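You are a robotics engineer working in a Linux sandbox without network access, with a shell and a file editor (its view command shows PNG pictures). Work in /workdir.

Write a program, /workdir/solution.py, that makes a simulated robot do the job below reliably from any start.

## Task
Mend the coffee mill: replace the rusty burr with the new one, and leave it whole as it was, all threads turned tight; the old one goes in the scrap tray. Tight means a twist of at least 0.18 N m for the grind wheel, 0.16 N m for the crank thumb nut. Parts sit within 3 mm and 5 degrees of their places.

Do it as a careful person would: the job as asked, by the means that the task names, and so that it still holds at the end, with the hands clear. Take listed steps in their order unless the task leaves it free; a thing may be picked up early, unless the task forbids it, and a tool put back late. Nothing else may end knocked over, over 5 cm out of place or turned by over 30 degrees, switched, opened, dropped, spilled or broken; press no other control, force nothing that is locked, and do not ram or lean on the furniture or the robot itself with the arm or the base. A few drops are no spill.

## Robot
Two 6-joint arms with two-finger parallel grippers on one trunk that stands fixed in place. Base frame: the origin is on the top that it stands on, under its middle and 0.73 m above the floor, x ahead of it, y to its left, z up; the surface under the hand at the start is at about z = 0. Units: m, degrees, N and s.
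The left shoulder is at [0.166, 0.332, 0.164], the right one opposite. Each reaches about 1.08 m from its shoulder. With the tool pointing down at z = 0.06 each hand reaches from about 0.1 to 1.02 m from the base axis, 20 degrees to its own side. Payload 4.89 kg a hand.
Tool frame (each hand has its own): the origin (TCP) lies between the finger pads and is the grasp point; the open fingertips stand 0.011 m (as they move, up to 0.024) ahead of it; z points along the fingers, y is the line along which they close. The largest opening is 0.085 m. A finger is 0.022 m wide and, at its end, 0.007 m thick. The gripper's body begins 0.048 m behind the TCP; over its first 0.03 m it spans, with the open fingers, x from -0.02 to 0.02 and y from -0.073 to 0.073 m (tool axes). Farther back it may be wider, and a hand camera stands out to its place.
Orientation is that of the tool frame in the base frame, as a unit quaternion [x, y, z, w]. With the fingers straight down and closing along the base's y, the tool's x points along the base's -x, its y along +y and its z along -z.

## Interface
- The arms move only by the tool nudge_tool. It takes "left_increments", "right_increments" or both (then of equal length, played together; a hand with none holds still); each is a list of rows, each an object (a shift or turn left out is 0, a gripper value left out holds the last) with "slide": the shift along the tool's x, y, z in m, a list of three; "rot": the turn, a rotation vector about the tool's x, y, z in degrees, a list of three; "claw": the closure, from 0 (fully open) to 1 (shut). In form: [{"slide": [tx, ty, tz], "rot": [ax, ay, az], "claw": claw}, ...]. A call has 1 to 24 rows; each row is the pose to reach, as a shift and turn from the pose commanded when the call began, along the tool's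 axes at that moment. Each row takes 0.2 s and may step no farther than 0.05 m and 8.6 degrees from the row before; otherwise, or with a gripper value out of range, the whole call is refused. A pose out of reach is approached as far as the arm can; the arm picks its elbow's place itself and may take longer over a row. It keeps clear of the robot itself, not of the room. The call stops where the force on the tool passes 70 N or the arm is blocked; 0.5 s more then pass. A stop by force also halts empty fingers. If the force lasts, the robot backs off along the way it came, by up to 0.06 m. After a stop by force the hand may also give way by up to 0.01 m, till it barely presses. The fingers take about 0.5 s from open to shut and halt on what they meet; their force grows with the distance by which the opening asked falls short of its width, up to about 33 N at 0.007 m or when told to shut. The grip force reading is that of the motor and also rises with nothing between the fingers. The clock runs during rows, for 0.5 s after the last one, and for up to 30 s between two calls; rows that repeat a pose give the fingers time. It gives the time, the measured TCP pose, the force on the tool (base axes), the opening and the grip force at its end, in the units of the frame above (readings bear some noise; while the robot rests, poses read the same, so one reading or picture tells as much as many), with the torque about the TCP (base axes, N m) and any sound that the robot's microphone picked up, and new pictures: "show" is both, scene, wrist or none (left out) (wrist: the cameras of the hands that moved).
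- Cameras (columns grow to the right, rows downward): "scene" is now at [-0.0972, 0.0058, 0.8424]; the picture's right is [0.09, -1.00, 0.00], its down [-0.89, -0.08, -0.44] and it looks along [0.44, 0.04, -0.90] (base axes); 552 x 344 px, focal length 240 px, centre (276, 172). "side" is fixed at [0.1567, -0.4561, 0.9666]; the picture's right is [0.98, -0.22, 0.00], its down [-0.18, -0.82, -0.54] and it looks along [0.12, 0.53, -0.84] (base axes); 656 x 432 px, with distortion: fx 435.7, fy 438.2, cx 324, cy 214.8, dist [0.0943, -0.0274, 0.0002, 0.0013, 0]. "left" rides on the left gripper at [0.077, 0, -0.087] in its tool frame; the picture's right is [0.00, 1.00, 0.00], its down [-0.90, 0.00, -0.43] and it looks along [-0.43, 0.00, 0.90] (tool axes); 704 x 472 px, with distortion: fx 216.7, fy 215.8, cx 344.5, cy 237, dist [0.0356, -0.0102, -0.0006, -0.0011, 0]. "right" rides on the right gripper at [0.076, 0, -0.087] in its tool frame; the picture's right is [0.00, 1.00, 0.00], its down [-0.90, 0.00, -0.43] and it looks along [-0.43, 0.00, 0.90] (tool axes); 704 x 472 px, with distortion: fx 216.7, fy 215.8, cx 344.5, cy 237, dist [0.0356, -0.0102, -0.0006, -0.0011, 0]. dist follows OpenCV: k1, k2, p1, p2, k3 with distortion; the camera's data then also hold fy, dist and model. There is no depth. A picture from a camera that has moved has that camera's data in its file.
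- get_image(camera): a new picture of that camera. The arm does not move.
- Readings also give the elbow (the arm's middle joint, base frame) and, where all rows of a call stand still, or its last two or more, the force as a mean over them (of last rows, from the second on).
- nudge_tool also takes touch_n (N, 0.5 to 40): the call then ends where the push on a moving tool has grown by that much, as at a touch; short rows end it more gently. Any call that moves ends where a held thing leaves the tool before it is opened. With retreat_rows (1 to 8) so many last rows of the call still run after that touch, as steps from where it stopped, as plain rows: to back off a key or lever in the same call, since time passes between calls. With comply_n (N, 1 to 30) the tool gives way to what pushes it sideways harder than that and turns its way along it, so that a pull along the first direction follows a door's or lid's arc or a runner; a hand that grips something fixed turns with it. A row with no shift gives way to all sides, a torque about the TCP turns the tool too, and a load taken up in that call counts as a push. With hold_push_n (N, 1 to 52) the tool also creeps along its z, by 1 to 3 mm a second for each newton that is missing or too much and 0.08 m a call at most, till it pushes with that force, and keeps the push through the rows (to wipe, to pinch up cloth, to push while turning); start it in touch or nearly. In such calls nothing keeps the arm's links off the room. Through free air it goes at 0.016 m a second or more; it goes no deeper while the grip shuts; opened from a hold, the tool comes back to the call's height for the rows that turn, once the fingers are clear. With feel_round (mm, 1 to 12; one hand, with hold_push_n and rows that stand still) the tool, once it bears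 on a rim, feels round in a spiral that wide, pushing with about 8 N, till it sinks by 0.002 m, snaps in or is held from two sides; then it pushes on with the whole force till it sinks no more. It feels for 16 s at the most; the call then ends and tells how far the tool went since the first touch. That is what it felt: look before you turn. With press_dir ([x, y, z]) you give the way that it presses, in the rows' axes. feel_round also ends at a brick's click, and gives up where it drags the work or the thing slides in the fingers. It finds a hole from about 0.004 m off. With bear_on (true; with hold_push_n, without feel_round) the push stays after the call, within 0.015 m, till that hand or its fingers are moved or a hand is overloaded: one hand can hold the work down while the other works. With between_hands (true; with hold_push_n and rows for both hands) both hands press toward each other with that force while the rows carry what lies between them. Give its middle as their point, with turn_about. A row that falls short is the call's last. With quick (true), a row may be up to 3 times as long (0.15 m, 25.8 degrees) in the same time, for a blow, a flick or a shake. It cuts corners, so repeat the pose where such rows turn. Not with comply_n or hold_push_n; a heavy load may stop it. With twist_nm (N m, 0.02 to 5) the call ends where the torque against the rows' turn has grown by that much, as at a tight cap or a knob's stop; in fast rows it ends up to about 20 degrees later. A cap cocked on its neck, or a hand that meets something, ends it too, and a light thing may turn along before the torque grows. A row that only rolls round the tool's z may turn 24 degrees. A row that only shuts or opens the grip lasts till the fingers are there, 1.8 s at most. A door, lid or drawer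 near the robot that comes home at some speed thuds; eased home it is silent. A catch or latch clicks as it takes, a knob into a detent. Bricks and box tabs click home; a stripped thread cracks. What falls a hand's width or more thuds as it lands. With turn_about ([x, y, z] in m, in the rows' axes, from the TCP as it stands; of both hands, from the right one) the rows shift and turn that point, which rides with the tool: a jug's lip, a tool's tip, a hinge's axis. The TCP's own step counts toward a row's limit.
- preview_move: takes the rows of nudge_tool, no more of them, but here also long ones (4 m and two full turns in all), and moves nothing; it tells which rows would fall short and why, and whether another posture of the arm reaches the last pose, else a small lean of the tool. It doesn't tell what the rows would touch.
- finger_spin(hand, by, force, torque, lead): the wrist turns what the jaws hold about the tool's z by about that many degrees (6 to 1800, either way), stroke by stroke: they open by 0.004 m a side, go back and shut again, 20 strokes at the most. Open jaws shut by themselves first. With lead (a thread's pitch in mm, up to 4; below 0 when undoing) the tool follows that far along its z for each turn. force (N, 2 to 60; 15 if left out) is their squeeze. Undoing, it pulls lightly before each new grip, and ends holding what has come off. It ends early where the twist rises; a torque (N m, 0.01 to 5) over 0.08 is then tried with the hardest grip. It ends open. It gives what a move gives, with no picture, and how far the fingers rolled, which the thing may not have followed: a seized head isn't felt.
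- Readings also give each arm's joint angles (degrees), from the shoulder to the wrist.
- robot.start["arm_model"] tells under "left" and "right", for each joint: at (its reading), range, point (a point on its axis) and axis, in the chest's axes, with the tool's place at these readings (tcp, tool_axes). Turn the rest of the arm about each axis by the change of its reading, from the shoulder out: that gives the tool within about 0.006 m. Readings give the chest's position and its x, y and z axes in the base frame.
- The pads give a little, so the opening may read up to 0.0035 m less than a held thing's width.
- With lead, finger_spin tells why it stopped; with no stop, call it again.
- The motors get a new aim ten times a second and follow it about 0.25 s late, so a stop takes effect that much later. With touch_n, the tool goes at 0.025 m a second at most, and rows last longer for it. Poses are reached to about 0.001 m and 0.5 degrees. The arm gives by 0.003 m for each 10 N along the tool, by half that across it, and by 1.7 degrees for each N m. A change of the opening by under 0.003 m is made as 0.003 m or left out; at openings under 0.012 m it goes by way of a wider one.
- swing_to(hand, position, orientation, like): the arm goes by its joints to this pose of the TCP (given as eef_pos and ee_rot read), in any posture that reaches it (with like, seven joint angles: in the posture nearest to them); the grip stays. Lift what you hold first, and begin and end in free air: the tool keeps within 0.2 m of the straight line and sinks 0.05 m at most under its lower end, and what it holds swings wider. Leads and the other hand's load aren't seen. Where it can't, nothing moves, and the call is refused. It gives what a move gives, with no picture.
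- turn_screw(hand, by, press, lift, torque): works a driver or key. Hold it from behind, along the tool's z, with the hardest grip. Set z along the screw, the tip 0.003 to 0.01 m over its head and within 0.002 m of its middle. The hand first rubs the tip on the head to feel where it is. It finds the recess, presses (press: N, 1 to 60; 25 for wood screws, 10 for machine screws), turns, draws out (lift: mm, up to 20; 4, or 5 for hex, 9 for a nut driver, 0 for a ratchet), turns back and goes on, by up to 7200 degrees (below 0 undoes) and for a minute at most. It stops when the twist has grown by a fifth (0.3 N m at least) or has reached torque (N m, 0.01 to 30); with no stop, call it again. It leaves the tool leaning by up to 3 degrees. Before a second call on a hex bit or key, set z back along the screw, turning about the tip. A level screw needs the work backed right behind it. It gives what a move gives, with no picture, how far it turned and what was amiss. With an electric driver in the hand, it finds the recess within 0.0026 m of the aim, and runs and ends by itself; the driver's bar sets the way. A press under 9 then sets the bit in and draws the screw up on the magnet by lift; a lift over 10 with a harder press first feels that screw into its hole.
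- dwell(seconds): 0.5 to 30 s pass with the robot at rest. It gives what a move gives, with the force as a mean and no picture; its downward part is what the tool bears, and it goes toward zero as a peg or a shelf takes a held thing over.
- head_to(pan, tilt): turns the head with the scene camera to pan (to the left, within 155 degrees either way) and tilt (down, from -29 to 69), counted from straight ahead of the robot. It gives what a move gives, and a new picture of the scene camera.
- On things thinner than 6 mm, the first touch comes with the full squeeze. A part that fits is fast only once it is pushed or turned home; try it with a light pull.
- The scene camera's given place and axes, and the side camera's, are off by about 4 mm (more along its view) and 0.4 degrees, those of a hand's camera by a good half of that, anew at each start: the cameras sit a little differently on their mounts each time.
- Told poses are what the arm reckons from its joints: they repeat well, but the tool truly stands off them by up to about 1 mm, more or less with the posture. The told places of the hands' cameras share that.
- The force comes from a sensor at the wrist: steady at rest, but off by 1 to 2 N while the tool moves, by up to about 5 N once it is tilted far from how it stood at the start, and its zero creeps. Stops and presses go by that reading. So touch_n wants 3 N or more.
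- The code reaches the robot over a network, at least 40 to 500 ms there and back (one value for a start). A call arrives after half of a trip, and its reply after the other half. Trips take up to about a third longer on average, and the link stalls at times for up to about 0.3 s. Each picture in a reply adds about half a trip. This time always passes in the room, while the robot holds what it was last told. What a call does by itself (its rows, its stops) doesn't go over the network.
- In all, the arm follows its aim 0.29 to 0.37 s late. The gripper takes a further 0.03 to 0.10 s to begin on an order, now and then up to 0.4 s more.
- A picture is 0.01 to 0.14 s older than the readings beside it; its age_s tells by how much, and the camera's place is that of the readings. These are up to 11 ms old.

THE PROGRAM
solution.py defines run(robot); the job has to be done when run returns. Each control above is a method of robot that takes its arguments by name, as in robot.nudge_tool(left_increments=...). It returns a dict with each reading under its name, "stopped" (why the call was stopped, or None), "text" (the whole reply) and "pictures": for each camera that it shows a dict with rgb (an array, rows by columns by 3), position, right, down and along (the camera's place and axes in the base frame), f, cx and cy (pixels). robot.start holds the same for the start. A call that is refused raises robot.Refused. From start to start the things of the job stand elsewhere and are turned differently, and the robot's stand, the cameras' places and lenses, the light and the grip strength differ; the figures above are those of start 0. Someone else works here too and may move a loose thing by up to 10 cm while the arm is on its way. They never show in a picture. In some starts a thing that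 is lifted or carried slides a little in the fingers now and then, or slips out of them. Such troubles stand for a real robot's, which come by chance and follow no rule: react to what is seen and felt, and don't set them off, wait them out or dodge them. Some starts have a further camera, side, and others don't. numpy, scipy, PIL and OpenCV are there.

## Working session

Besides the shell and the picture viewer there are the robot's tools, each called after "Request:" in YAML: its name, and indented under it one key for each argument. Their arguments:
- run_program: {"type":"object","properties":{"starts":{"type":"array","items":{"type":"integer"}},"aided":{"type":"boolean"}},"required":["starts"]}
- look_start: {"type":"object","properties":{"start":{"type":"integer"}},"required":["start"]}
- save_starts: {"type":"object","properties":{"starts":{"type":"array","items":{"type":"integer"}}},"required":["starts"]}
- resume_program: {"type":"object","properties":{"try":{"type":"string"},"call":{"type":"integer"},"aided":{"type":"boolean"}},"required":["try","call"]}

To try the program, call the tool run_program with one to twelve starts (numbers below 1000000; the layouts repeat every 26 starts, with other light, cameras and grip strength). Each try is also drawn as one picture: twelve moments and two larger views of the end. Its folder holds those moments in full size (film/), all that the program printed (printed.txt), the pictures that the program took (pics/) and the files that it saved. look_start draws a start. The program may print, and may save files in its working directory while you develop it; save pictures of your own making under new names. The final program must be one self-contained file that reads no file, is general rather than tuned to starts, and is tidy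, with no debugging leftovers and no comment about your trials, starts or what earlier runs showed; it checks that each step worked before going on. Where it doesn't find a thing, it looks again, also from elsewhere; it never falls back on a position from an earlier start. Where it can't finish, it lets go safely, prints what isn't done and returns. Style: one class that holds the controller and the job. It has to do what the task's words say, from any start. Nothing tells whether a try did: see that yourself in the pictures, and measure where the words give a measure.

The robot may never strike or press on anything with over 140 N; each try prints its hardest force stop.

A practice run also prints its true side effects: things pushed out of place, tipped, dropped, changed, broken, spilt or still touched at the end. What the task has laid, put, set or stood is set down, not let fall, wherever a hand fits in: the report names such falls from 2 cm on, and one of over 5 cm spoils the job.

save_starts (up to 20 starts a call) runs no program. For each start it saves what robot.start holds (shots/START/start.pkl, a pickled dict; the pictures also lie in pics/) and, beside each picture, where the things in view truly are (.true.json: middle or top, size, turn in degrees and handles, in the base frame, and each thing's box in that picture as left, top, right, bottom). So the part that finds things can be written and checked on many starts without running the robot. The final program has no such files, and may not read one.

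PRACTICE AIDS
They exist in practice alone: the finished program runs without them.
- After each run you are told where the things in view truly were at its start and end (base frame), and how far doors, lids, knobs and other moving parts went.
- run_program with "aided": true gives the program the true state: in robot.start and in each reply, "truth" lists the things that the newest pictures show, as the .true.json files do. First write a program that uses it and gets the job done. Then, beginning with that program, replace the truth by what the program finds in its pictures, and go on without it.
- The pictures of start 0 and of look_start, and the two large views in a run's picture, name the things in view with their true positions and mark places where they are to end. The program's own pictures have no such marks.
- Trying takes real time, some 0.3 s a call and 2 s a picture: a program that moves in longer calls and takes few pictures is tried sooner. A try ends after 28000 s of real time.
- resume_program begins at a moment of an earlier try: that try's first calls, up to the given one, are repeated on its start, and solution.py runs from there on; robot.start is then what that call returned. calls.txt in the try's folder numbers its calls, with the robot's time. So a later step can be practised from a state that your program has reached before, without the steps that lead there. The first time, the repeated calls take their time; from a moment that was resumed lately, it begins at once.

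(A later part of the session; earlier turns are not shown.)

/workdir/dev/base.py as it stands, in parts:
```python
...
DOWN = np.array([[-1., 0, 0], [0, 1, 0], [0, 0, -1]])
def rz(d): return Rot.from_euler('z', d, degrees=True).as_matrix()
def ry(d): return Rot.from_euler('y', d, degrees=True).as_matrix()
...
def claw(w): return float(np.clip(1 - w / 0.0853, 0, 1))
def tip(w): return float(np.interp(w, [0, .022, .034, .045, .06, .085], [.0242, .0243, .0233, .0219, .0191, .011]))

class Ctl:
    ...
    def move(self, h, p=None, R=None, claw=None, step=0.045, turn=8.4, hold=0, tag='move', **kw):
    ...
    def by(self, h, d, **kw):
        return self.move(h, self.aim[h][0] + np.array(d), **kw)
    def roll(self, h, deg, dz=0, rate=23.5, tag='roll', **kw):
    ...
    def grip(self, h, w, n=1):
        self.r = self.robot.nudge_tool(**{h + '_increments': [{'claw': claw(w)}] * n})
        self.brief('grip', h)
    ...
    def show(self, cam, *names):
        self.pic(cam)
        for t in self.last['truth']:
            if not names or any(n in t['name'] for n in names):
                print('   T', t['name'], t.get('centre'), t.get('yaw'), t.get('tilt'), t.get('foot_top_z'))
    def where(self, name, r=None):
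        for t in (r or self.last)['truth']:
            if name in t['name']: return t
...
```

```bash
cd /workdir; ls -lt --time-style=full-iso runs | head -5; cat runs/005*/printed.txt | cut -c1-230
```

```text
total 20
drwxr-xr-x 4 agent agent 4096 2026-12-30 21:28:27.008267761 +0000 005_start5
drwxr-xr-x 4 agent agent 4096 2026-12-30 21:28:22.716267604 +0000 005_start4
drwxr-xr-x 4 agent agent 4096 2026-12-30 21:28:17.120267399 +0000 005_start6
drwxr-xr-x 4 agent agent 4096 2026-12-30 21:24:56.592260070 +0000 004_start4
move t1.9 l [0.4498 0.3003 0.3501] e[-0.2 0.3 0.1] lean[-0.0 -0.1] F[-0.3 -0.4 0] M[0.06 -0.07 -0.02] w85.3 g0 j6 -2
move t3.9 r [0.3675 -0.18 0.2997] e[-0.5 0.0 -0.3] lean[0.1 -0.1] F[-0.1 -0.7 -0.1] M[0.1 -0.04 0.01] w40.0 g0 j6 18
dwell t5.0 r [0.3673 -0.1801 0.3] e[-0.7 -0.1 0.0] lean[0.1 0.1] F[0 -0.7 -0.1] M[0.08 -0.02 0.01] w40.0 g0 j6 18
dwell t6.1 r [0.3673 -0.1801 0.3] e[-0.7 -0.1 0.0] lean[0.1 0.1] F[-0.1 -0.6 0] M[0.08 -0.04 0.01] w40.0 g0 j6 18
dwell t7.3 r [0.3673 -0.1801 0.3] e[-0.7 -0.1 0.0] lean[0.1 0.1] F[-0.2 -0.7 -0.1] M[0.1 -0.06 0.01] w40.0 g0 j6 18
move t8.2 r [0.3673 -0.1801 0.3] e[-1.0 -0.1 0.0] lean[0.1 0.1] F[0 -0.7 -0.1] M[0.09 -0.03 0.01] w40.0 g0 j6 18
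move t9.1 r [0.3685 -0.1799 0.3001] e[-0.1 0.1 0.1] lean[0.1 0.1] F[-0.2 -0.6 -0.1] M[0.07 -0.04 -0.01] w40.0 g0 j6 18
move t10.1 r [0.3685 -0.1799 0.3001] e[-0.4 0.1 0.1] lean[0.1 0.1] F[-0.2 -0.6 0.2] M[0.08 -0.04 -0.01] w40.0 g0 j6 18
move t11.0 r [0.3685 -0.1799 0.3001] e[-0.7 0.1 0.1] lean[0.1 0.1] F[0.1 -0.6 -0.1] M[0.07 -0.01 0] w40.0 g0 j6 18
move t11.9 r [0.3685 -0.1799 0.3001] e[-0.4 0.1 0.1] lean[0.1 0.1] F[0 -0.5 0] M[0.06 -0.02 -0.01] w40.0 g0 j6 18
move t12.8 r [0.3685 -0.1799 0.3001] e[-0.1 0.1 0.1] lean[0.1 0.1] F[0.1 -0.6 0.2] M[0.08 -0.01 0] w40.0 g0 j6 18
move t13.8 r [0.3685 -0.1799 0.3001] e[0.2 0.1 0.1] lean[0.1 0.1] F[0 -0.8 0] M[0.09 -0.02 0.01] w40.0 g0 j6 18
move t14.7 r [0.3676 -0.18 0.3] e[-0.4 0.0 0.0] lean[0.1 0.1] F[0.4 -0.4 0.1] M[0.04 0.03 0.01] w40.0 g0 j6 18
move t16.3 r [0.3678 -0.1799 0.2602] e[-0.2 0.1 0.2] lean[0.1 -0.0] F[0.2 -0.2 0] M[0.02 0.02 0] w40.0 g0 j6 18
dwell t17.4 r [0.3678 -0.1799 0.2604] e[-0.2 0.1 0.4] lean[0.1 0.1] F[0 -0.3 -0.2] M[0.04 -0.01 0] w40.0 g0 j6 18
roll t19.3 r [0.3679 -0.1799 0.2601] e[-0.1 0.1 0.1] lean[0.0 0.0] F[-0.4 -0.3 0.4] M[0.03 -0.06 0] w40.0 g0 j6 150
move t21.1 r [0.3677 -0.1799 0.2186] e[-0.3 0.1 -0.4] lean[0.0 0.0] F[-0.3 -0.4 0.1] M[0.05 -0.06 0.01] w40.0 g0 j6 150
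grip t22.4 r [0.3684 -0.1804 0.2189] e[0.4 -0.4 -0.1] lean[0.2 -0.1] F[3.2 0.2 0] M[0.01 -0.09 0.06] w23.2 g39 j6 150
roll t25.8 r [0.368 -0.1802 0.2197] e[0.0 -0.2 -0.1] lean[0.1 -0.0] F[0.4 -0.6 -0.2] M[0.05 0.06 -0.03] w22.8 g40 j6 -150
   T coffee mill body [0.368, -0.18, 0.102] -93.0 0 [0.0, 0.204]
   T mill crank [0.367, -0.23, 0.202] -91.0 2 [0.177, 0.227]
   T crank thumb nut [0.368, -0.18, 0.202] -155.0 0 [0.194, 0.211]
move t26.9 r [0.368 -0.1802 0.2197] e[0.0 -0.2 -1.6] lean[0.1 -0.0] F[0.7 -0.4 -3.3] M[0.06 0.03 0.02] w22.8 g40 j6 -150
dwell t28.1 r [0.368 -0.1802 0.2197] e[0.0 -0.2 -1.6] lean[0.1 -0.0] F[0.4 -0.6 -3.6] M[0.07 0.02 0.02] w22.8 g40 j6 -150
move t29.0 r [0.368 -0.1802 0.2197] e[0.0 -0.2 -0.1] lean[0.1 -0.0] F[0 -0.7 -0.3] M[0.06 0.04 0.01] w22.8 g40 j6 -150
grip t30.1 r [0.368 -0.1802 0.2197] e[0.0 -0.2 -0.1] lean[0.1 -0.0] F[0.3 -0.6 -0.4] M[0.08 0.03 -0.01] w36.0 g0 j6 -150
roll t33.5 r [0.368 -0.1803 0.2195] e[0.0 -0.3 -0.3] lean[0.0 0.3] F[0.2 0.1 -0.2] M[-0.01 0.03 -0.01] w36.0 g0 j6 150
grip t34.6 r [0.3681 -0.1804 0.2196] e[0.1 -0.4 -0.2] lean[0.1 0.2] F[0.6 -0.7 0.4] M[0 -0.04 -0.01] w24.0 g40 j6 149
roll t38.0 r [0.3678 -0.1802 0.2203] e[-0.2 -0.2 -0.3] lean[0.2 -0.1] F[-0.4 -0.9 0.9] M[0.12 -0.04 -0.03] w24.0 g39 j6 -150
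   T coffee mill body [0.368, -0.18, 0.102] -92.0 0 [0.0, 0.204]
   T mill crank [0.365, -0.23, 0.201] -92.0 4 [0.174, 0.227]
   T crank thumb nut [0.368, -0.18, 0.203] 145.0 0 [0.195, 0.212]
move t39.1 r [0.3678 -0.1802 0.2203] e[-0.2 -0.2 -1.8] lean[0.2 -0.1] F[0.5 -0.3 -5.7] M[0.09 -0.04 0] w24.0 g40 j6 -150
dwell t40.2 r [0.3678 -0.1802 0.2203] e[-0.2 -0.2 -1.8] lean[0.2 -0.1] F[0.4 -0.4 -6.2] M[0.07 0 0] w24.0 g40 j6 -150
move t41.2 r [0.3678 -0.1802 0.2203] e[-0.2 -0.2 -0.3] lean[0.2 -0.1] F[-0.6 -0.7 -0.3] M[0.08 0 0.01] w24.0 g40 j6 -150
grip t42.3 r [0.3678 -0.1802 0.2203] e[-0.2 -0.2 -0.3] lean[0.2 -0.1] F[0.1 -0.3 0] M[0.04 0 -0.01] w35.6 g0 j6 -150
roll t45.6 r [0.3677 -0.1803 0.2205] e[-0.3 -0.3 -0.1] lean[-0.0 0.1] F[0 -0.1 -0.5] M[0.01 -0.03 0.01] w35.6 g0 j6 150
grip t46.8 r [0.3679 -0.1804 0.2207] e[-0.1 -0.4 0.1] lean[0.1 0.0] F[0.9 -0.8 0.1] M[0.02 -0.06 -0.01] w23.6 g40 j6 150
roll t50.1 r [0.3678 -0.1801 0.2214] e[-0.2 -0.1 0.0] lean[0.0 -0.0] F[0 -0.3 0.2] M[0.01 -0.04 -0.03] w23.6 g40 j6 -150
   T coffee mill body [0.368, -0.18, 0.102] -93.0 0 [0.0, 0.204]
   T mill crank [0.365, -0.23, 0.2] -93.0 4 [0.173, 0.227]
   T crank thumb nut [0.368, -0.18, 0.204] 85.0 0 [0.195, 0.212]
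move t51.3 r [0.3678 -0.1801 0.2214] e[-0.2 -0.1 -1.5] lean[0.0 -0.0] F[0.5 -0.1 -3] M[0.02 -0.03 0] w23.6 g40 j6 -150
dwell t52.4 r [0.3678 -0.1801 0.2214] e[-0.2 -0.1 -1.5] lean[0.0 -0.0] F[0.2 -0.3 -3.2] M[0.05 -0.03 0] w23.6 g40 j6 -150
move t53.4 r [0.3678 -0.1801 0.2214] e[-0.2 -0.1 0.0] lean[0.0 -0.0] F[-0.2 -0.3 -0.3] M[0.03 0 0.01] w23.6 g39 j6 -150
grip t54.5 r [0.3677 -0.1801 0.2214] e[-0.3 -0.1 0.0] lean[0.0 -0.0] F[0 -0.3 0] M[0.05 -0.01 -0.01] w35.6 g0 j6 -150
roll t57.9 r [0.3677 -0.1802 0.221] e[-0.3 -0.2 -0.4] lean[-0.0 0.1] F[0.1 -0.6 -0.1] M[0.08 -0.01 -0.01] w35.6 g0 j6 150
grip t59.0 r [0.3678 -0.1803 0.2212] e[-0.2 -0.3 -0.2] lean[-0.0 0.1] F[0.5 -0.9 0.3] M[0.07 0 0] w22.8 g40 j6 150
roll t62.5 r [0.3678 -0.1801 0.2222] e[-0.2 -0.1 0.0] lean[-0.0 -0.1] F[0.4 -0.3 0.3] M[0.04 -0.06 -0.04] w22.8 g40 j6 -150
   T coffee mill body [0.368, -0.18, 0.102] -92.0 0 [0.0, 0.204]
   T mill crank [0.365, -0.23, 0.2] -92.0 4 [0.173, 0.227]
   T crank thumb nut [0.368, -0.18, 0.205] 25.0 0 [0.196, 0.213]
move t63.5 r [0.3678 -0.1801 0.2222] e[-0.2 -0.1 -1.5] lean[-0.0 -0.1] F[0.2 -0.4 -2.9] M[0.08 -0.06 0] w22.8 g39 j6 -150
dwell t64.7 r [0.3678 -0.1801 0.2222] e[-0.2 -0.1 -1.5] lean[-0.0 -0.1] F[-0.1 -0.6 -3.2] M[0.1 -0.05 -0.01] w22.8 g40 j6 -150
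move t65.6 r [0.3678 -0.1801 0.2222] e[-0.2 -0.1 0.0] lean[-0.0 -0.1] F[-0.6 -0.4 -0.1] M[0.04 -0.06 -0.01] w22.8 g39 j6 -150
grip t66.7 r [0.3678 -0.1801 0.2221] e[-0.2 -0.1 -0.1] lean[-0.0 -0.1] F[-0.2 -0.6 0] M[0.09 -0.05 -0.02] w36.0 g0 j6 -150
roll t70.1 r [0.3678 -0.1802 0.2217] e[-0.2 -0.2 -0.5] lean[-0.1 0.2] F[-0.1 -0.4 -0.1] M[0.06 -0.02 -0.01] w36.0 g0 j6 150
grip t71.2 r [0.3679 -0.1801 0.2219] e[-0.1 -0.1 -0.3] lean[-0.1 -0.2] F[0.5 -0.6 0.3] M[0.09 -0.03 -0.01] w24.0 g40 j6 150
roll t74.5 r [0.3678 -0.1801 0.2227] e[-0.2 -0.1 -0.3] lean[0.1 0.1] F[-0.3 -0.4 0.1] M[0.04 -0.05 -0.04] w24.0 g39 j6 -150
   T coffee mill body [0.368, -0.18, 0.102] -92.0 0 [0.0, 0.204]
   T mill crank [0.365, -0.23, 0.2] -92.0 4 [0.173, 0.227]
   T crank thumb nut [0.368, -0.18, 0.206] -35.0 0 [0.197, 0.214]
move t75.7 r [0.3678 -0.1801 0.2227] e[-0.2 -0.1 -1.8] lean[0.1 0.1] F[0.6 -0.1 -6] M[0.06 -0.06 -0.01] w24.0 g39 j6 -150
dwell t76.8 r [0.3678 -0.1801 0.2227] e[-0.2 -0.1 -1.8] lean[0.1 0.1] F[0.2 -0.1 -6.8] M[0.05 -0.03 0] w24.0 g40 j6 -150
move t78.0 r [0.3678 -0.1801 0.2227] e[-0.2 -0.1 -0.3] lean[0.1 0.1] F[-0.8 -0.7 0] M[0.06 -0.02 -0.01] w24.0 g40 j6 -150
grip t79.5 r [0.3678 -0.1801 0.2227] e[-0.2 -0.1 -0.3] lean[0.1 0.1] F[-0.3 -0.4 -0.1] M[0.06 -0.05 -0.02] w35.6 g0 j6 -150
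roll t82.9 r [0.3678 -0.1802 0.2227] e[-0.2 -0.2 -0.3] lean[-0.0 0.1] F[0 -0.2 -0.2] M[0.03 -0.01 0] w35.6 g0 j6 150
move t85.0 r [0.3676 -0.1802 0.2528] e[-0.4 -0.2 -0.2] lean[0.1 0.0] F[0.1 -0.4 -0.6] M[0.04 -0.02 -0.01] w35.6 g0 j6 150
   T coffee mill body [0.368, -0.18, 0.102] -92.0 0 [0.0, 0.204]
   T mill crank [0.365, -0.23, 0.2] -92.0 4 [0.173, 0.227]
   T crank thumb nut [0.368, -0.18, 0.206] -35.0 0 [0.197, 0.214]
move t1.7 l [0.4497 0.3004 0.3503] e[-0.3 0.4 0.3] lean[0.0 0.0] F[0.6 -0.2 0.1] M[0.04 0.1 0.01] w85.1 g0 j6 -2
move t3.7 r [0.2773 -0.0788 0.3002] e[0.3 0.2 0.2] lean[0.0 -0.2] F[0.2 0.1 0] M[0 0.04 0.02] w39.9 g0 j6 38
dwell t4.8 r [0.2773 -0.0789 0.3] e[0.3 0.1 0.0] lean[0.0 0.0] F[0 0.3 0.1] M[-0.02 0.01 0.02] w39.9 g0 j6 38
dwell t6.0 r [0.2773 -0.0789 0.3] e[0.3 0.1 0.0] lean[0.0 0.0] F[0 0.2 0.2] M[-0.01 0.02 0.02] w39.9 g0 j6 38
dwell t7.1 r [0.2773 -0.0789 0.3] e[0.3 0.1 0.0] lean[0.0 0.0] F[0.1 0.2 -0.1] M[-0.02 0.01 0.02] w39.9 g0 j6 38
move t8.1 r [0.2773 -0.0789 0.3] e[-0.0 0.1 0.0] lean[0.0 0.0] F[0.1 0 0.1] M[0.02 0.02 0.01] w39.9 g0 j6 38
move t9.1 r [0.2773 -0.0789 0.3] e[-0.3 0.1 0.0] lean[0.0 0.0] F[0.5 -0.1 0] M[0.03 0.07 0.02] w39.9 g0 j6 38
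move t10.1 r [0.2783 -0.0786 0.2998] e[0.4 0.4 -0.2] lean[-0.1 0.0] F[0 -0.2 0.4] M[0.04 0.01 0] w39.9 g0 j6 38
move t11.1 r [0.2783 -0.0786 0.2999] e[0.1 0.4 -0.1] lean[0.0 0.0] F[-0.1 0.1 0.4] M[0.01 -0.02 0] w39.9 g0 j6 38
move t12.1 r [0.2783 -0.0786 0.2998] e[0.4 0.4 -0.2] lean[0.0 0.0] F[0.1 -0.3 0.2] M[0.05 0.01 0] w39.9 g0 j6 38
move t13.1 r [0.2783 -0.0786 0.2998] e[0.7 0.4 -0.2] lean[0.0 0.0] F[0.1 -0.2 0.2] M[0.03 0.02 0] w39.9 g0 j6 38
move t14.1 r [0.2773 -0.079 0.2999] e[-0.0 0.0 -0.1] lean[0.0 0.0] F[0.2 0 0.1] M[0.02 0.03 0.01] w39.9 g0 j6 38
move t15.1 r [0.2773 -0.079 0.2998] e[0.3 0.0 -0.2] lean[0.0 0.0] F[0.2 0.2 -0.2] M[-0.01 0.04 0.02] w39.9 g0 j6 38
move t16.7 r [0.2771 -0.0787 0.2601] e[0.1 0.3 0.1] lean[-0.1 0.0] F[0 0 -0.1] M[0 0.01 0.02] w39.9 g0 j6 38
dwell t17.8 r [0.2771 -0.0787 0.2602] e[0.1 0.3 0.2] lean[0.0 0.0] F[0.2 0.1 -0.1] M[-0.01 0.03 0.03] w39.9 g0 j6 38
roll t19.6 r [0.2772 -0.0787 0.2601] e[0.2 0.3 0.1] lean[-0.2 -0.3] F[0.2 -0.3 0.6] M[0.05 0.06 0.01] w39.9 g0 j6 150
move t21.4 r [0.277 -0.0789 0.219] e[0.0 0.1 0.0] lean[-0.2 -0.3] F[0.3 0.1 0.3] M[-0.01 0.04 0.02] w39.9 g0 j6 150
grip t22.6 r [0.2768 -0.0786 0.2191] e[-0.2 0.4 0.1] lean[-0.2 -0.1] F[-1.1 1.4 0.7] M[0 -0.07 0.09] w23.1 g34 j6 150
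roll t26.1 r [0.2769 -0.0788 0.2198] e[-0.1 0.2 0.0] lean[0.2 0.2] F[0.4 0 0.3] M[0.17 0.08 -0.01] w22.7 g34 j6 -150
   T coffee mill body [0.277, -0.079, 0.102] -72.0 0 [0.0, 0.204]
   T mill crank [0.294, -0.127, 0.202] -70.0 2 [0.177, 0.227]
   T crank thumb nut [0.277, -0.079, 0.202] -135.0 0 [0.194, 0.211]
move t27.3 r [0.2769 -0.0788 0.2198] e[-0.1 0.2 -1.5] lean[0.2 0.1] F[1 0.3 -6] M[0.17 0.05 0.04] w22.7 g34 j6 -150
dwell t28.4 r [0.2769 -0.0788 0.2198] e[-0.1 0.2 -1.5] lean[0.2 0.1] F[0.7 -0.1 -6.5] M[0.14 0.07 0.04] w22.7 g34 j6 -150
move t29.4 r [0.2769 -0.0788 0.2198] e[-0.1 0.2 0.0] lean[0.2 0.1] F[0 -1 0.2] M[0.16 0.08 0.04] w22.7 g34 j6 -150
grip t30.6 r [0.2769 -0.0788 0.2197] e[-0.1 0.2 -0.1] lean[0.2 0.0] F[0.3 0 0.2] M[0 0.05 0.01] w36.0 g0 j6 -150
roll t34.0 r [0.2769 -0.0789 0.2196] e[-0.1 0.1 -0.2] lean[0.0 0.0] F[0 0.1 -0.3] M[-0.02 0.01 0.01] w36.0 g0 j6 150
grip t35.2 r [0.2768 -0.0788 0.2196] e[-0.2 0.2 -0.2] lean[0.1 0.1] F[-0.1 0.4 0.3] M[0.03 0.05 0.02] w24.1 g33 j6 150
roll t38.6 r [0.2766 -0.0789 0.2204] e[-0.4 0.1 -0.2] lean[0.2 0.2] F[0.7 -0.1 -0.8] M[0.14 0.1 -0.02] w23.4 g33 j6 -150
   T coffee mill body [0.277, -0.079, 0.102] -72.0 0 [0.0, 0.204]
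   T mill crank [0.293, -0.128, 0.201] -72.0 4 [0.174, 0.227]
   T crank thumb nut [0.277, -0.079, 0.203] 164.0 0 [0.195, 0.212]
move t39.8 r [0.2766 -0.0789 0.2204] e[-0.4 0.1 -1.7] lean[0.2 0.2] F[1.2 0.3 -6.3] M[0.14 0.08 0.03] w23.4 g34 j6 -150
dwell t41.0 r [0.2767 -0.0789 0.2204] e[-0.3 0.1 -1.7] lean[0.2 0.1] F[0.8 -0.3 -7] M[0.15 0.08 0.04] w23.4 g34 j6 -150
move t42.0 r [0.2767 -0.0789 0.2204] e[-0.3 0.1 -0.2] lean[0.2 0.2] F[0.1 -0.7 -0.5] M[0.07 0.1 0.03] w23.4 g34 j6 -150
grip t43.2 r [0.2767 -0.0789 0.2204] e[-0.3 0.1 -0.2] lean[0.2 0.2] F[0.2 0.1 -0.3] M[-0.02 0.03 0.01] w35.7 g0 j6 -150
roll t46.6 r [0.277 -0.0788 0.2207] e[0.0 0.2 0.1] lean[-0.3 -0.0] F[0 -0.1 -0.3] M[0.03 -0.02 0.01] w35.7 g0 j6 150
grip t48.1 r [0.2768 -0.0787 0.2207] e[-0.2 0.3 0.1] lean[-0.3 -0.0] F[-0.4 0.6 0.2] M[0.02 0.07 0] w24.1 g34 j6 150
roll t51.5 r [0.2768 -0.0789 0.2217] e[-0.2 0.1 0.3] lean[-0.0 0.1] F[0.4 0.5 -0.2] M[0 0.03 -0.01] w23.4 g33 j6 -150
   T coffee mill body [0.277, -0.079, 0.102] -72.0 0 [0.0, 0.204]
   T mill crank [0.293, -0.127, 0.2] -72.0 4 [0.173, 0.227]
   T crank thumb nut [0.277, -0.079, 0.204] 105.0 0 [0.195, 0.212]
move t52.7 r [0.2768 -0.0789 0.2217] e[-0.2 0.1 -1.2] lean[-0.0 0.1] F[0.7 0.3 -3.4] M[0.02 0.05 0.04] w23.4 g33 j6 -150
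dwell t53.8 r [0.2768 -0.0789 0.2217] e[-0.2 0.1 -1.2] lean[-0.0 0.1] F[0.5 -0.1 -3.4] M[0.04 0.06 0.03] w23.4 g34 j6 -150
move t54.8 r [0.2768 -0.0789 0.2217] e[-0.2 0.1 0.3] lean[-0.0 0.1] F[-0.2 -0.1 -0.6] M[0 0.02 0.03] w23.4 g34 j6 -150
grip t56.0 r [0.2768 -0.0789 0.2217] e[-0.2 0.1 0.3] lean[-0.0 0.1] F[0.4 -0.1 -0.5] M[0.02 0.04 0.01] w35.7 g0 j6 -150
roll t59.5 r [0.2769 -0.079 0.2212] e[-0.1 0.0 -0.2] lean[-0.1 0.1] F[0.3 -0.2 -0.4] M[0.04 0.05 0.01] w35.7 g0 j6 150
grip t60.7 r [0.277 -0.0785 0.2222] e[0.0 0.5 0.8] lean[-0.1 0.2] F[-1.6 -0.4 0.9] M[0.13 -0.02 0.01] w22.7 g33 j6 150
roll t64.1 r [0.2768 -0.0788 0.223] e[-0.2 0.2 0.8] lean[-0.1 0.2] F[0 -0.8 2.6] M[0.06 -0.05 -0.01] w22.7 g34 j6 -150
   T coffee mill body [0.277, -0.079, 0.102] -72.0 0 [0.0, 0.204]
   T mill crank [0.293, -0.127, 0.2] -72.0 4 [0.173, 0.227]
   T crank thumb nut [0.277, -0.079, 0.205] 44.0 0 [0.196, 0.213]
move t65.3 r [0.2768 -0.0788 0.223] e[-0.2 0.2 -0.7] lean[-0.1 0.2] F[0.7 0.4 -2.7] M[0.04 -0.04 0.04] w22.7 g34 j6 -150
dwell t66.5 r [0.2769 -0.0788 0.223] e[-0.1 0.2 -0.7] lean[-0.2 0.2] F[0.2 0 -3.4] M[0.03 -0.05 0.03] w22.7 g34 j6 -150
move t67.5 r [0.2769 -0.0788 0.223] e[-0.1 0.2 0.8] lean[-0.2 0.2] F[-0.1 -0.8 -0.3] M[0.12 -0.03 0.02] w22.7 g34 j6 -150
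grip t68.7 r [0.277 -0.0786 0.222] e[0.0 0.4 -0.2] lean[-0.1 -0.2] F[0.8 0.3 0.2] M[-0.04 0.11 0.01] w36.0 g0 j6 -150
roll t72.1 r [0.277 -0.0786 0.2223] e[0.0 0.4 0.1] lean[-0.1 0.2] F[0 0 0] M[0.01 0.01 0.02] w36.0 g0 j6 150
grip t73.3 r [0.2769 -0.0788 0.2227] e[-0.1 0.2 0.5] lean[-0.2 0.3] F[-0.4 0.3 0.5] M[0.05 0.03 -0.01] w23.4 g34 j6 150
roll t76.7 r [0.2771 -0.0789 0.2232] e[0.1 0.1 0.2] lean[0.1 0.4] F[0.1 -0.4 0.4] M[0.12 -0.02 -0.01] w23.4 g34 j6 -150
   T coffee mill body [0.278, -0.079, 0.102] -72.0 0 [0.0, 0.204]
   T mill crank [0.293, -0.127, 0.2] -72.0 4 [0.173, 0.227]
   T crank thumb nut [0.278, -0.079, 0.206] -17.0 0 [0.197, 0.214]
move t78.0 r [0.2771 -0.0789 0.2232] e[0.1 0.1 -1.3] lean[0.1 0.4] F[0.3 0 -2.7] M[0.07 -0.02 0.04] w23.4 g34 j6 -150
dwell t79.2 r [0.2771 -0.0789 0.2232] e[0.1 0.1 -1.3] lean[0.1 0.4] F[0.2 -0.2 -3.2] M[0.05 0 0.04] w23.4 g34 j6 -150
move t80.2 r [0.2771 -0.0789 0.2232] e[0.1 0.1 0.2] lean[0.1 0.4] F[-0.2 -0.8 0] M[0.09 -0.01 0.04] w23.4 g34 j6 -150
grip t81.4 r [0.2771 -0.0788 0.2232] e[0.1 0.2 0.2] lean[0.2 -0.2] F[0.1 -0.1 -0.4] M[0.04 0 0.01] w35.7 g0 j6 -149
roll t84.8 r [0.2771 -0.0788 0.2228] e[0.1 0.2 -0.2] lean[-0.1 -0.1] F[0.2 -0.3 -0.1] M[0.06 0.05 0.02] w35.7 g0 j6 150
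move t87.0 r [0.2769 -0.079 0.2534] e[-0.1 0.0 0.4] lean[-0.1 0.1] F[0.2 -0.5 -0.7] M[0.09 0.02 0] w35.7 g0 j6 150
   T coffee mill body [0.278, -0.079, 0.102] -72.0 0 [0.0, 0.204]
   T mill crank [0.293, -0.127, 0.2] -72.0 4 [0.173, 0.227]
   T crank thumb nut [0.278, -0.079, 0.206] -17.0 0 [0.197, 0.214]
move t1.9 l [0.4494 0.3002 0.3495] e[-0.6 0.2 -0.5] lean[0.0 -0.3] F[-0.8 -0.2 -0.3] M[0.05 -0.13 0.02] w85.3 g0 j6 -2
move t4.0 r [0.3283 -0.1393 0.2998] e[-0.7 -0.3 -0.2] lean[0.0 -0.1] F[0.3 -0.1 0.6] M[0.01 0.05 0.02] w40.0 g0 j6 26
dwell t5.0 r [0.3287 -0.1396 0.3001] e[-0.3 -0.6 0.1] lean[-0.1 0.1] F[0.2 0.4 0.4] M[-0.05 0.02 0.01] w40.0 g0 j6 26
dwell t6.1 r [0.3287 -0.1396 0.3001] e[-0.3 -0.6 0.1] lean[-0.1 0.1] F[0.1 0.1 0.5] M[-0.02 0.02 0.01] w40.0 g0 j6 26
dwell t7.1 r [0.3287 -0.1396 0.3001] e[-0.3 -0.6 0.1] lean[-0.1 0.1] F[0.4 0.1 0.3] M[-0.02 0.05 0.02] w40.0 g0 j6 26
move t8.0 r [0.3287 -0.1395 0.3001] e[-0.6 -0.5 0.1] lean[-0.1 0.1] F[0.4 0.2 0.4] M[-0.03 0.06 0.01] w40.0 g0 j6 26
move t8.9 r [0.3298 -0.1397 0.3001] e[0.2 -0.7 0.1] lean[-0.1 0.1] F[-0.1 0.1 0.3] M[-0.02 -0.01 0.01] w40.0 g0 j6 26
move t9.7 r [0.3298 -0.1397 0.3001] e[-0.1 -0.7 0.1] lean[-0.1 0.1] F[0 0.1 0.2] M[-0.02 0 0.01] w40.0 g0 j6 26
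move t10.6 r [0.3298 -0.1397 0.3001] e[-0.4 -0.7 0.1] lean[-0.1 0.1] F[-0.1 -0.3 0.2] M[0.04 -0.01 0.02] w40.0 g0 j6 26
move t11.4 r [0.3298 -0.1397 0.3001] e[-0.1 -0.7 0.1] lean[-0.1 0.1] F[-0.2 0 0.3] M[-0.01 -0.02 0.02] w40.0 g0 j6 26
move t12.3 r [0.3298 -0.1397 0.3001] e[0.2 -0.7 0.1] lean[-0.1 0.1] F[-0.3 -0.2 0.2] M[0.02 -0.03 0.02] w40.0 g0 j6 26
move t13.2 r [0.3298 -0.1397 0.3001] e[0.5 -0.7 0.1] lean[-0.1 0.1] F[-0.2 -0.1 0.4] M[0.01 -0.02 0.01] w40.0 g0 j6 26
move t14.0 r [0.3289 -0.1396 0.3001] e[-0.1 -0.6 0.1] lean[-0.1 0.1] F[-0.1 -0.1 0.7] M[0.01 -0.01 0.02] w40.0 g0 j6 26
move t15.5 r [0.3295 -0.1394 0.2597] e[0.5 -0.4 -0.3] lean[-0.1 0.1] F[0.2 -0.4 0.7] M[0.06 0.04 0.05] w40.0 g0 j6 26
dwell t16.6 r [0.3294 -0.1394 0.2599] e[0.4 -0.4 -0.1] lean[-0.1 0.1] F[0.3 -0.3 0.8] M[0.03 0.06 0.05] w40.0 g0 j6 26
roll t18.4 r [0.3295 -0.1394 0.2597] e[0.5 -0.4 -0.3] lean[-0.2 0.0] F[-0.6 0.4 1.1] M[-0.05 -0.09 0.03] w40.0 g0 j6 150
move t20.1 r [0.3289 -0.1393 0.2187] e[-0.1 -0.3 -0.3] lean[-0.1 0.1] F[-0.6 0.2 0] M[-0.05 -0.09 0.03] w40.0 g0 j6 150
grip t21.1 r [0.3288 -0.1392 0.2189] e[-0.2 -0.2 -0.1] lean[-0.1 0.1] F[-0.9 0.4 0.6] M[0.04 -0.06 0.02] w24.0 g39 j6 150
roll t24.4 r [0.3288 -0.1389 0.2198] e[-0.2 0.1 0.0] lean[-0.1 0.1] F[-0.1 -0.4 0.8] M[0.02 -0.02 0] w24.0 g39 j6 -150
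   T coffee mill body [0.329, -0.139, 0.102] -67.0 0 [0.0, 0.204]
   T mill crank [0.35, -0.185, 0.202] -65.0 2 [0.177, 0.227]
   T crank thumb nut [0.329, -0.139, 0.202] -127.0 0 [0.194, 0.211]
move t25.4 r [0.3288 -0.1389 0.2198] e[-0.2 0.1 -1.5] lean[0.0 0.1] F[0.3 0.3 -2.5] M[-0.02 -0.02 0.04] w24.0 g38 j6 -150
dwell t26.4 r [0.3288 -0.1389 0.2198] e[-0.2 0.1 -1.5] lean[-0.1 0.1] F[-0.1 0 -2.8] M[-0.01 -0.04 0.04] w24.0 g39 j6 -150
move t27.3 r [0.3288 -0.1389 0.2198] e[-0.2 0.1 0.0] lean[-0.1 0.1] F[-0.5 -0.2 0.3] M[0 -0.02 0.04] w24.0 g39 j6 -150
grip t28.3 r [0.3288 -0.1389 0.2198] e[-0.2 0.1 0.0] lean[-0.1 0.1] F[0 -0.1 0.3] M[0.01 0.01 0.03] w35.9 g0 j6 -150
roll t31.6 r [0.3288 -0.1391 0.2193] e[-0.2 -0.1 -0.5] lean[-0.2 0.0] F[0.2 -0.1 0.7] M[0.01 0.02 0.01] w35.9 g0 j6 150
grip t32.7 r [0.3288 -0.1391 0.2195] e[-0.2 -0.1 -0.3] lean[-0.1 0.1] F[0.3 0 1] M[-0.02 0.02 0.02] w22.7 g39 j6 150
roll t35.9 r [0.3286 -0.139 0.2204] e[-0.4 0.0 -0.2] lean[-0.1 0.1] F[-0.8 -0.1 0.8] M[-0.03 -0.11 0] w22.7 g39 j6 -150
   T coffee mill body [0.329, -0.139, 0.102] -67.0 0 [0.0, 0.204]
   T mill crank [0.349, -0.186, 0.201] -67.0 4 [0.174, 0.227]
   T crank thumb nut [0.329, -0.139, 0.203] 174.0 0 [0.195, 0.212]
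move t36.9 r [0.3286 -0.139 0.2203] e[-0.4 0.0 -1.8] lean[-0.1 0.0] F[-0.6 0.3 -1.8] M[-0.1 -0.16 0.02] w22.7 g39 j6 -150
dwell t38.0 r [0.3285 -0.139 0.2203] e[-0.5 0.0 -1.8] lean[-0.1 0.0] F[-0.2 0.8 -3.3] M[-0.02 -0.09 0] w22.7 g39 j6 -150
move t38.8 r [0.3285 -0.139 0.2203] e[-0.5 0.0 -0.3] lean[-0.1 0.1] F[-0.8 0.4 0.6] M[-0.02 -0.09 0.01] w22.7 g39 j6 -150
grip t39.9 r [0.3285 -0.139 0.2203] e[-0.5 0.0 -0.3] lean[-0.1 0.1] F[-0.6 0.3 0.5] M[-0.06 -0.08 0] w35.9 g0 j6 -150
roll t43.1 r [0.3287 -0.1393 0.2209] e[-0.3 -0.3 0.3] lean[0.1 -0.1] F[-0.1 0.3 -0.1] M[-0.04 -0.01 0.01] w35.9 g0 j6 150
grip t44.2 r [0.3288 -0.1391 0.2211] e[-0.2 -0.1 0.5] lean[0.1 -0.1] F[-0.2 1 0.3] M[-0.02 0.01 0] w23.5 g39 j6 150
roll t47.5 r [0.3286 -0.1389 0.2218] e[-0.4 0.1 0.4] lean[0.0 -0.0] F[-0.3 -0.2 3.2] M[-0.04 0.06 -0.03] w23.5 g39 j6 -150
   T coffee mill body [0.329, -0.139, 0.102] -67.0 0 [0.0, 0.204]
   T mill crank [0.349, -0.186, 0.2] -67.0 4 [0.173, 0.227]
   T crank thumb nut [0.329, -0.139, 0.204] 114.0 0 [0.195, 0.212]
move t48.4 r [0.3286 -0.139 0.2218] e[-0.4 0.0 -1.1] lean[0.0 -0.0] F[0.8 0.5 -2.4] M[-0.04 0.03 0.03] w23.5 g38 j6 -150
dwell t49.5 r [0.3286 -0.139 0.2218] e[-0.4 0.0 -1.1] lean[0.0 -0.0] F[0.5 0.3 -3.1] M[-0.03 0.05 0.02] w23.5 g39 j6 -150
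move t50.3 r [0.3286 -0.1389 0.2218] e[-0.4 0.1 0.4] lean[0.0 -0.0] F[0.1 -0.2 -0.1] M[0 0.05 0.03] w23.5 g39 j6 -150
grip t51.4 r [0.3286 -0.1389 0.221] e[-0.4 0.1 -0.4] lean[0.0 -0.0] F[0 0 0.3] M[0 0 0] w35.6 g0 j6 -150
roll t54.7 r [0.3287 -0.139 0.2215] e[-0.3 0.0 0.1] lean[-0.2 -0.1] F[-0.4 0.1 0.5] M[-0.03 -0.05 0.02] w35.6 g0 j6 150
grip t55.7 r [0.3288 -0.1389 0.2214] e[-0.2 0.1 0.0] lean[-0.2 -0.1] F[-0.7 0 1] M[0 -0.1 0.01] w24.0 g39 j6 150
roll t59.0 r [0.3287 -0.1389 0.2223] e[-0.3 0.1 0.1] lean[0.0 0.1] F[0 0.2 0.3] M[-0.02 0.04 -0.01] w24.0 g39 j6 -150
   T coffee mill body [0.329, -0.139, 0.102] -67.0 0 [0.0, 0.204]
   T mill crank [0.349, -0.186, 0.2] -67.0 4 [0.173, 0.227]
   T crank thumb nut [0.329, -0.139, 0.205] 54.0 0 [0.196, 0.213]
move t60.0 r [0.3286 -0.1389 0.2223] e[-0.4 0.1 -1.4] lean[0.0 0.1] F[0.6 0.5 -2.8] M[-0.04 0.02 0.02] w24.0 g39 j6 -150
dwell t61.0 r [0.3286 -0.1389 0.2223] e[-0.4 0.1 -1.4] lean[0.0 0.1] F[0.5 0.4 -3.2] M[-0.04 0.05 0.03] w24.0 g39 j6 -150
move t61.9 r [0.3287 -0.1389 0.2223] e[-0.3 0.1 0.1] lean[0.0 0.1] F[0 0.1 0.3] M[-0.02 0.04 0.03] w24.0 g38 j6 -150
grip t62.9 r [0.3286 -0.1389 0.2223] e[-0.4 0.1 0.1] lean[0.0 0.1] F[0.5 0.3 -0.1] M[-0.04 0.07 0.01] w35.9 g0 j6 -150
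roll t66.2 r [0.3287 -0.1391 0.2219] e[-0.3 -0.1 -0.3] lean[0.1 0.1] F[0 0 0.2] M[0.01 0.01 0.02] w35.9 g0 j6 150
grip t67.3 r [0.3287 -0.1391 0.2221] e[-0.3 -0.1 -0.1] lean[0.1 0.1] F[1 0 0.7] M[-0.01 0.07 0.02] w22.7 g39 j6 150
roll t70.5 r [0.3283 -0.1388 0.2226] e[-0.7 0.2 -0.4] lean[-0.2 -0.1] F[-0.3 0.5 0.3] M[-0.07 0.01 -0.01] w22.7 g39 j6 -150
   T coffee mill body [0.329, -0.139, 0.102] -67.0 0 [0.0, 0.204]
   T mill crank [0.349, -0.186, 0.2] -67.0 4 [0.173, 0.227]
   T crank thumb nut [0.329, -0.139, 0.206] -5.0 0 [0.197, 0.214]
move t71.5 r [0.3283 -0.1388 0.2226] e[-0.7 0.2 -1.9] lean[-0.2 -0.1] F[0.4 0.5 -2.9] M[-0.05 0.01 0] w22.7 g39 j6 -150
dwell t72.5 r [0.3283 -0.1388 0.2226] e[-0.7 0.2 -1.9] lean[-0.2 -0.1] F[0.1 0.3 -3.1] M[-0.04 0.01 0.01] w22.7 g39 j6 -150
move t73.4 r [0.3283 -0.1388 0.2226] e[-0.7 0.2 -0.4] lean[-0.2 -0.1] F[-0.3 0.3 -0.1] M[-0.07 0.02 0] w22.7 g39 j6 -150
grip t74.5 r [0.3283 -0.1388 0.2226] e[-0.7 0.2 -0.4] lean[-0.2 -0.1] F[0 0.2 0.1] M[-0.05 0.01 0.01] w35.9 g0 j6 -150
roll t77.7 r [0.3286 -0.139 0.2222] e[-0.4 0.0 -0.8] lean[-0.3 -0.0] F[-0.6 0.4 -0.2] M[-0.07 -0.08 0] w35.9 g0 j6 150
move t79.8 r [0.3285 -0.1391 0.2528] e[-0.5 -0.1 -0.2] lean[-0.2 0.0] F[0.5 0.1 -0.9] M[-0.01 0.08 -0.01] w35.9 g0 j6 150
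   T coffee mill body [0.329, -0.139, 0.102] -67.0 0 [0.0, 0.204]
   T mill crank [0.349, -0.186, 0.2] -67.0 4 [0.173, 0.227]
   T crank thumb nut [0.329, -0.139, 0.206] -5.0 0 [0.197, 0.214]
```

```bash
cd /workdir; cat > dev/e4.py <<'E'
def unscrew(c, h, w_open, name, first=6):
    for i in range(12):
        c.grip(h, 0)
        c.roll(h, -330, -0.00092)
        if i + 1 >= first:
            c.by(h, [0,0,0.002], hold=1)
            c.show(h, name)
            if c.r[h+'_force'][2] > -2:
                return
            c.by(h, [0,0,-0.002])
        c.grip(h, w_open)
        c.roll(h, 330)
def run(robot):
    c = Ctl(robot)
    h='right'
    t = c.where('mill body', robot.start)
    m = np.array(t['centre']); m[2]=0
    yaw = t['yaw']
    R = rz(-90) @ ry(-55) @ DOWN
    c.move('left', m+[0,0.25,0.33], R)
    c.move('left', m+[0,0.13,0.235], R)
    c.move(h, m+[0,0,0.3], DOWN, claw=claw(0.04))
    c.roll(h, 165 - c.r['right_joint angles'][6])
    c.move(h, m+[0,0,0.219], step=0.02)
    unscrew(c, h, 0.036, 'nut', first=5)
    c.by(h, [0,0,0.04], step=0.005, touch_n=8)
    c.show('left')
    c.roll(h, 165)
    c.move(h, m+[0,-0.2,0.28], DOWN)
    c.show('left','crank')
    c.move(h, [0.47,-0.36,0.28], DOWN)
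    c.move(h, [0.47,-0.36,0.04], DOWN)
    c.move(h, [0.47,-0.36,0.015], step=0.002, touch_n=3)
    c.grip(h, 0.04)
    c.by(h, [0,0,0.04])
    c.show(h,'nut')
    c.move(h, [0.47,-0.36,0.28], DOWN)
    c.move(h, m+[0.0,0,0.28], DOWN)
    c.show(h,'crank')
    # crank
    Rc = rz(yaw) @ DOWN
    c.move(h, m+[0,0,0.28], Rc)
    c.move(h, m+[0,0,0.183+tip(0.022)], step=0.02)
    c.show('left','crank')
    c.grip(h, 0)
    c.show('left','crank')
    c.by(h, [0,0,0.04], step=0.005, touch_n=8)
    c.show('left','crank')
    c.show(h,'crank')
    c.move(h, [0.40,-0.42,0.26])
    c.move(h, [0.40,-0.42,0.05])
    c.show(h,'crank')
    c.move(h, [0.40,-0.42,0.015], step=0.002, touch_n=3)
    c.show(h,'crank')
    c.grip(h, 0.04)
    c.by(h, [0,0,0.06])
    c.show(h,'crank')
    c.move(h, [0.40,-0.42,0.28], DOWN)
    # collar
    c.move(h, m+[0.0,0,0.26], DOWN)
    c.show(h,'collar')
    c.move(h, m+[0,0,0.1735+tip(0.022)], step=0.02)
    c.grip(h, 0)
    c.by(h, [0,0,0.05], step=0.005, touch_n=8)
    c.show('left','collar')
    c.show(h,'collar')
    c.move(h, [0.47,-0.28,0.28], DOWN)
    c.move(h, [0.47,-0.28,0.04], DOWN)
    c.move(h, [0.47,-0.28,0.015], step=0.002, touch_n=3)
    c.grip(h, 0.046)
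    c.by(h, [0,0,0.04])
    c.show(h,'collar')
    c.move(h, [0.47,-0.28,0.28], DOWN)
    # wheel
    c.move(h, m+[0.0,0,0.26], DOWN)
    c.show(h,'wheel')
    c.roll(h, 165 - c.r['right_joint angles'][6])
    c.move(h, m+[0,0,0.1645+tip(0.034)], step=0.02)
    unscrew(c, h, 0.046, 'wheel', first=1)
    c.by(h, [0,0,0.06], step=0.005, touch_n=8)
    c.show('left')
E
cat dev/base.py dev/e4.py > solution.py
```

```text
(no output)
```

Request:
run_program:
  starts: [4]
  aided: true

```text
start 4: the program ran to its end; ended at 184 s after 108 calls; force stops 0; side effects: cmill wheel is still touched; picture: runs/006_start4/film.png
truly, at the start (base frame, m): coffee mill body middle [0.368, -0.18, 0.102], turned -93.0 degrees; new burr middle [0.259, -0.331, 0.02], turned -107.0 degrees; mill hopper middle [0.368, -0.18, 0.133], turned -93.0 degrees; lock collar middle [0.368, -0.18, 0.176], turned -93.0 degrees; mill crank middle [0.366, -0.23, 0.203], turned -93.0 degrees; grind wheel middle [0.368, -0.18, 0.168], turned -93.0 degrees; crank thumb nut middle [0.368, -0.18, 0.201], turned -93.0 degrees; rusty burr middle [0.368, -0.18, 0.119], turned -93.0 degrees; cmill scrap top [0.274, 0.375, 0.004], turned -60.0 degrees; coffee mill leaflet middle [0.62, 0.079, 0.133], turned -100.0 degrees
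truly, at the end (base frame, m): coffee mill body middle [0.366, -0.18, 0.102], turned -92.0 degrees; new burr middle [0.259, -0.331, 0.02], turned -107.0 degrees; mill hopper middle [0.366, -0.18, 0.133], turned -92.0 degrees; lock collar middle [0.468, -0.279, 0.005], turned -90.0 degrees; mill crank middle [0.398, -0.469, 0.023], turned -92.0 degrees; grind wheel middle [0.366, -0.18, 0.172], turned -177.0 degrees; crank thumb nut middle [0.469, -0.359, 0.009], turned -145.0 degrees; rusty burr middle [0.366, -0.18, 0.119], turned -92.0 degrees; cmill scrap top [0.274, 0.375, 0.004], turned -60.0 degrees; coffee mill drawer middle [0.346, -0.179, 0.028], slid to 0.0 (shut 0.0, open 0.06); blue parts tray middle [0.259, -0.331, 0.006], turned -107.0 degrees; coffee mill leaflet middle [0.62, 0.079, 0.133], turned -100.0 degrees
truly, parts that move: coffee mill drawer slides from 0 (shut) to 60 (open) mm: 0 at the start, 0 to 0 on the way, 0 at the end
4.0 g40 j6 -165
grip t159.4 r [0.3672 -0.1798 0.1886] e[-0.8 0.2 -0.1] lean[0.0 0.0] F[0.1 -0.4 0] M[0.06 -0.02 -0.01] w46.0 g0 j6 -165
roll t163.1 r [0.3671 -0.1799 0.1885] e[-0.9 0.1 -0.2] lean[-0.1 -0.0] F[-0.1 -0.6 -0.2] M[0.1 -0.03 -0.02] w46.0 g0 j6 165
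grip t164.9 r [0.3671 -0.18 0.1887] e[-0.9 0.0 -0.0] lean[-0.0 0.1] F[-0.3 -0.9 0.4] M[0.06 -0.06 -0.04] w33.5 g40 j6 165
roll t168.7 r [0.367 -0.18 0.1901] e[-1.0 0.0 0.5] lean[-0.1 0.1] F[0.1 -0.3 0.3] M[0.03 -0.02 -0.05] w33.5 g39 j6 -165
move t169.9 r [0.367 -0.18 0.1901] e[-1.0 0.0 -1.5] lean[-0.1 0.1] F[0.8 0 -5.8] M[0.02 -0.03 -0.04] w33.5 g40 j6 -165
   T grind wheel [0.367, -0.179, 0.17] -150.0 0 [0.166, 0.175]
move t171.0 r [0.367 -0.18 0.1901] e[-1.0 0.0 0.5] lean[-0.1 0.1] F[-0.5 -0.7 0.1] M[0.06 -0.02 -0.03] w33.5 g40 j6 -165
grip t172.2 r [0.367 -0.18 0.1901] e[-1.0 0.0 0.5] lean[-0.1 0.1] F[0 -0.4 0] M[0.05 -0.02 -0.01] w45.6 g0 j6 -165
roll t175.9 r [0.3669 -0.1801 0.1896] e[-1.1 -0.1 -0.0] lean[-0.0 0.1] F[-0.2 -0.4 -0.2] M[0.07 -0.04 -0.01] w45.6 g0 j6 165
grip t177.7 r [0.3669 -0.1802 0.19] e[-1.1 -0.2 0.4] lean[-0.0 0.1] F[-0.2 -0.2 0] M[0.04 -0.07 -0.01] w32.4 g39 j6 165
roll t181.4 r [0.3669 -0.1801 0.1915] e[-1.1 -0.1 0.9] lean[0.0 -0.1] F[-3.4 -1 0.7] M[0.09 -0.01 -0.05] w32.4 g39 j6 -165
move t182.5 r [0.367 -0.1801 0.1915] e[-1.0 -0.1 -1.1] lean[-0.1 -0.0] F[-2.7 -0.7 -1.9] M[0.13 -0.02 -0.05] w32.4 g39 j6 -165
   T grind wheel [0.367, -0.179, 0.172] -177.0 0 [0.167, 0.176]
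move t183.9 r [0.3665 -0.1804 0.1912] e[-1.5 -0.4 0.0] lean[0.0 -0.1] F[-2.7 -1.7 -1.1] M[0.02 -0.04 0] w32.4 g40 j6 -165
     stopped in row 2 (right hand): the force on the tool changed by as much as was asked; the commanded pose now lies on the row's line, as far along as the tool got
   T coffee mill body [0.366, -0.18, 0.102] -92.0 0 [0.0, 0.204]
   T new burr [0.259, -0.331, 0.02] -107.0 0 [0.004, 0.035]
   T mill hopper [0.366, -0.18, 0.133] -92.0 0 [0.103, 0.163]
   T lock collar [0.468, -0.279, 0.005] -90.0 0 [0.0, 0.009]
   T mill crank [0.398, -0.469, 0.023] -92.0 0 [0.0, 0.045]
   T grind wheel [0.366, -0.18, 0.172] -177.0 0 [0.167, 0.176]
   T crank thumb nut [0.469, -0.359, 0.009] -145.0 0 [0.0, 0.017]
   T rusty burr [0.366, -0.18, 0.119] -92.0 0 [0.103, 0.134]
   T cmill scrap None -60.0 None None
   T coffee mill drawer [0.346, -0.179, 0.028] None None None
   T blue parts tray [0.259, -0.331, 0.006] -107.0 0 [0.0, 0.012]
   T coffee mill leaflet [0.62, 0.079, 0.133] -100.0 0 [0.0, 0.265]
```

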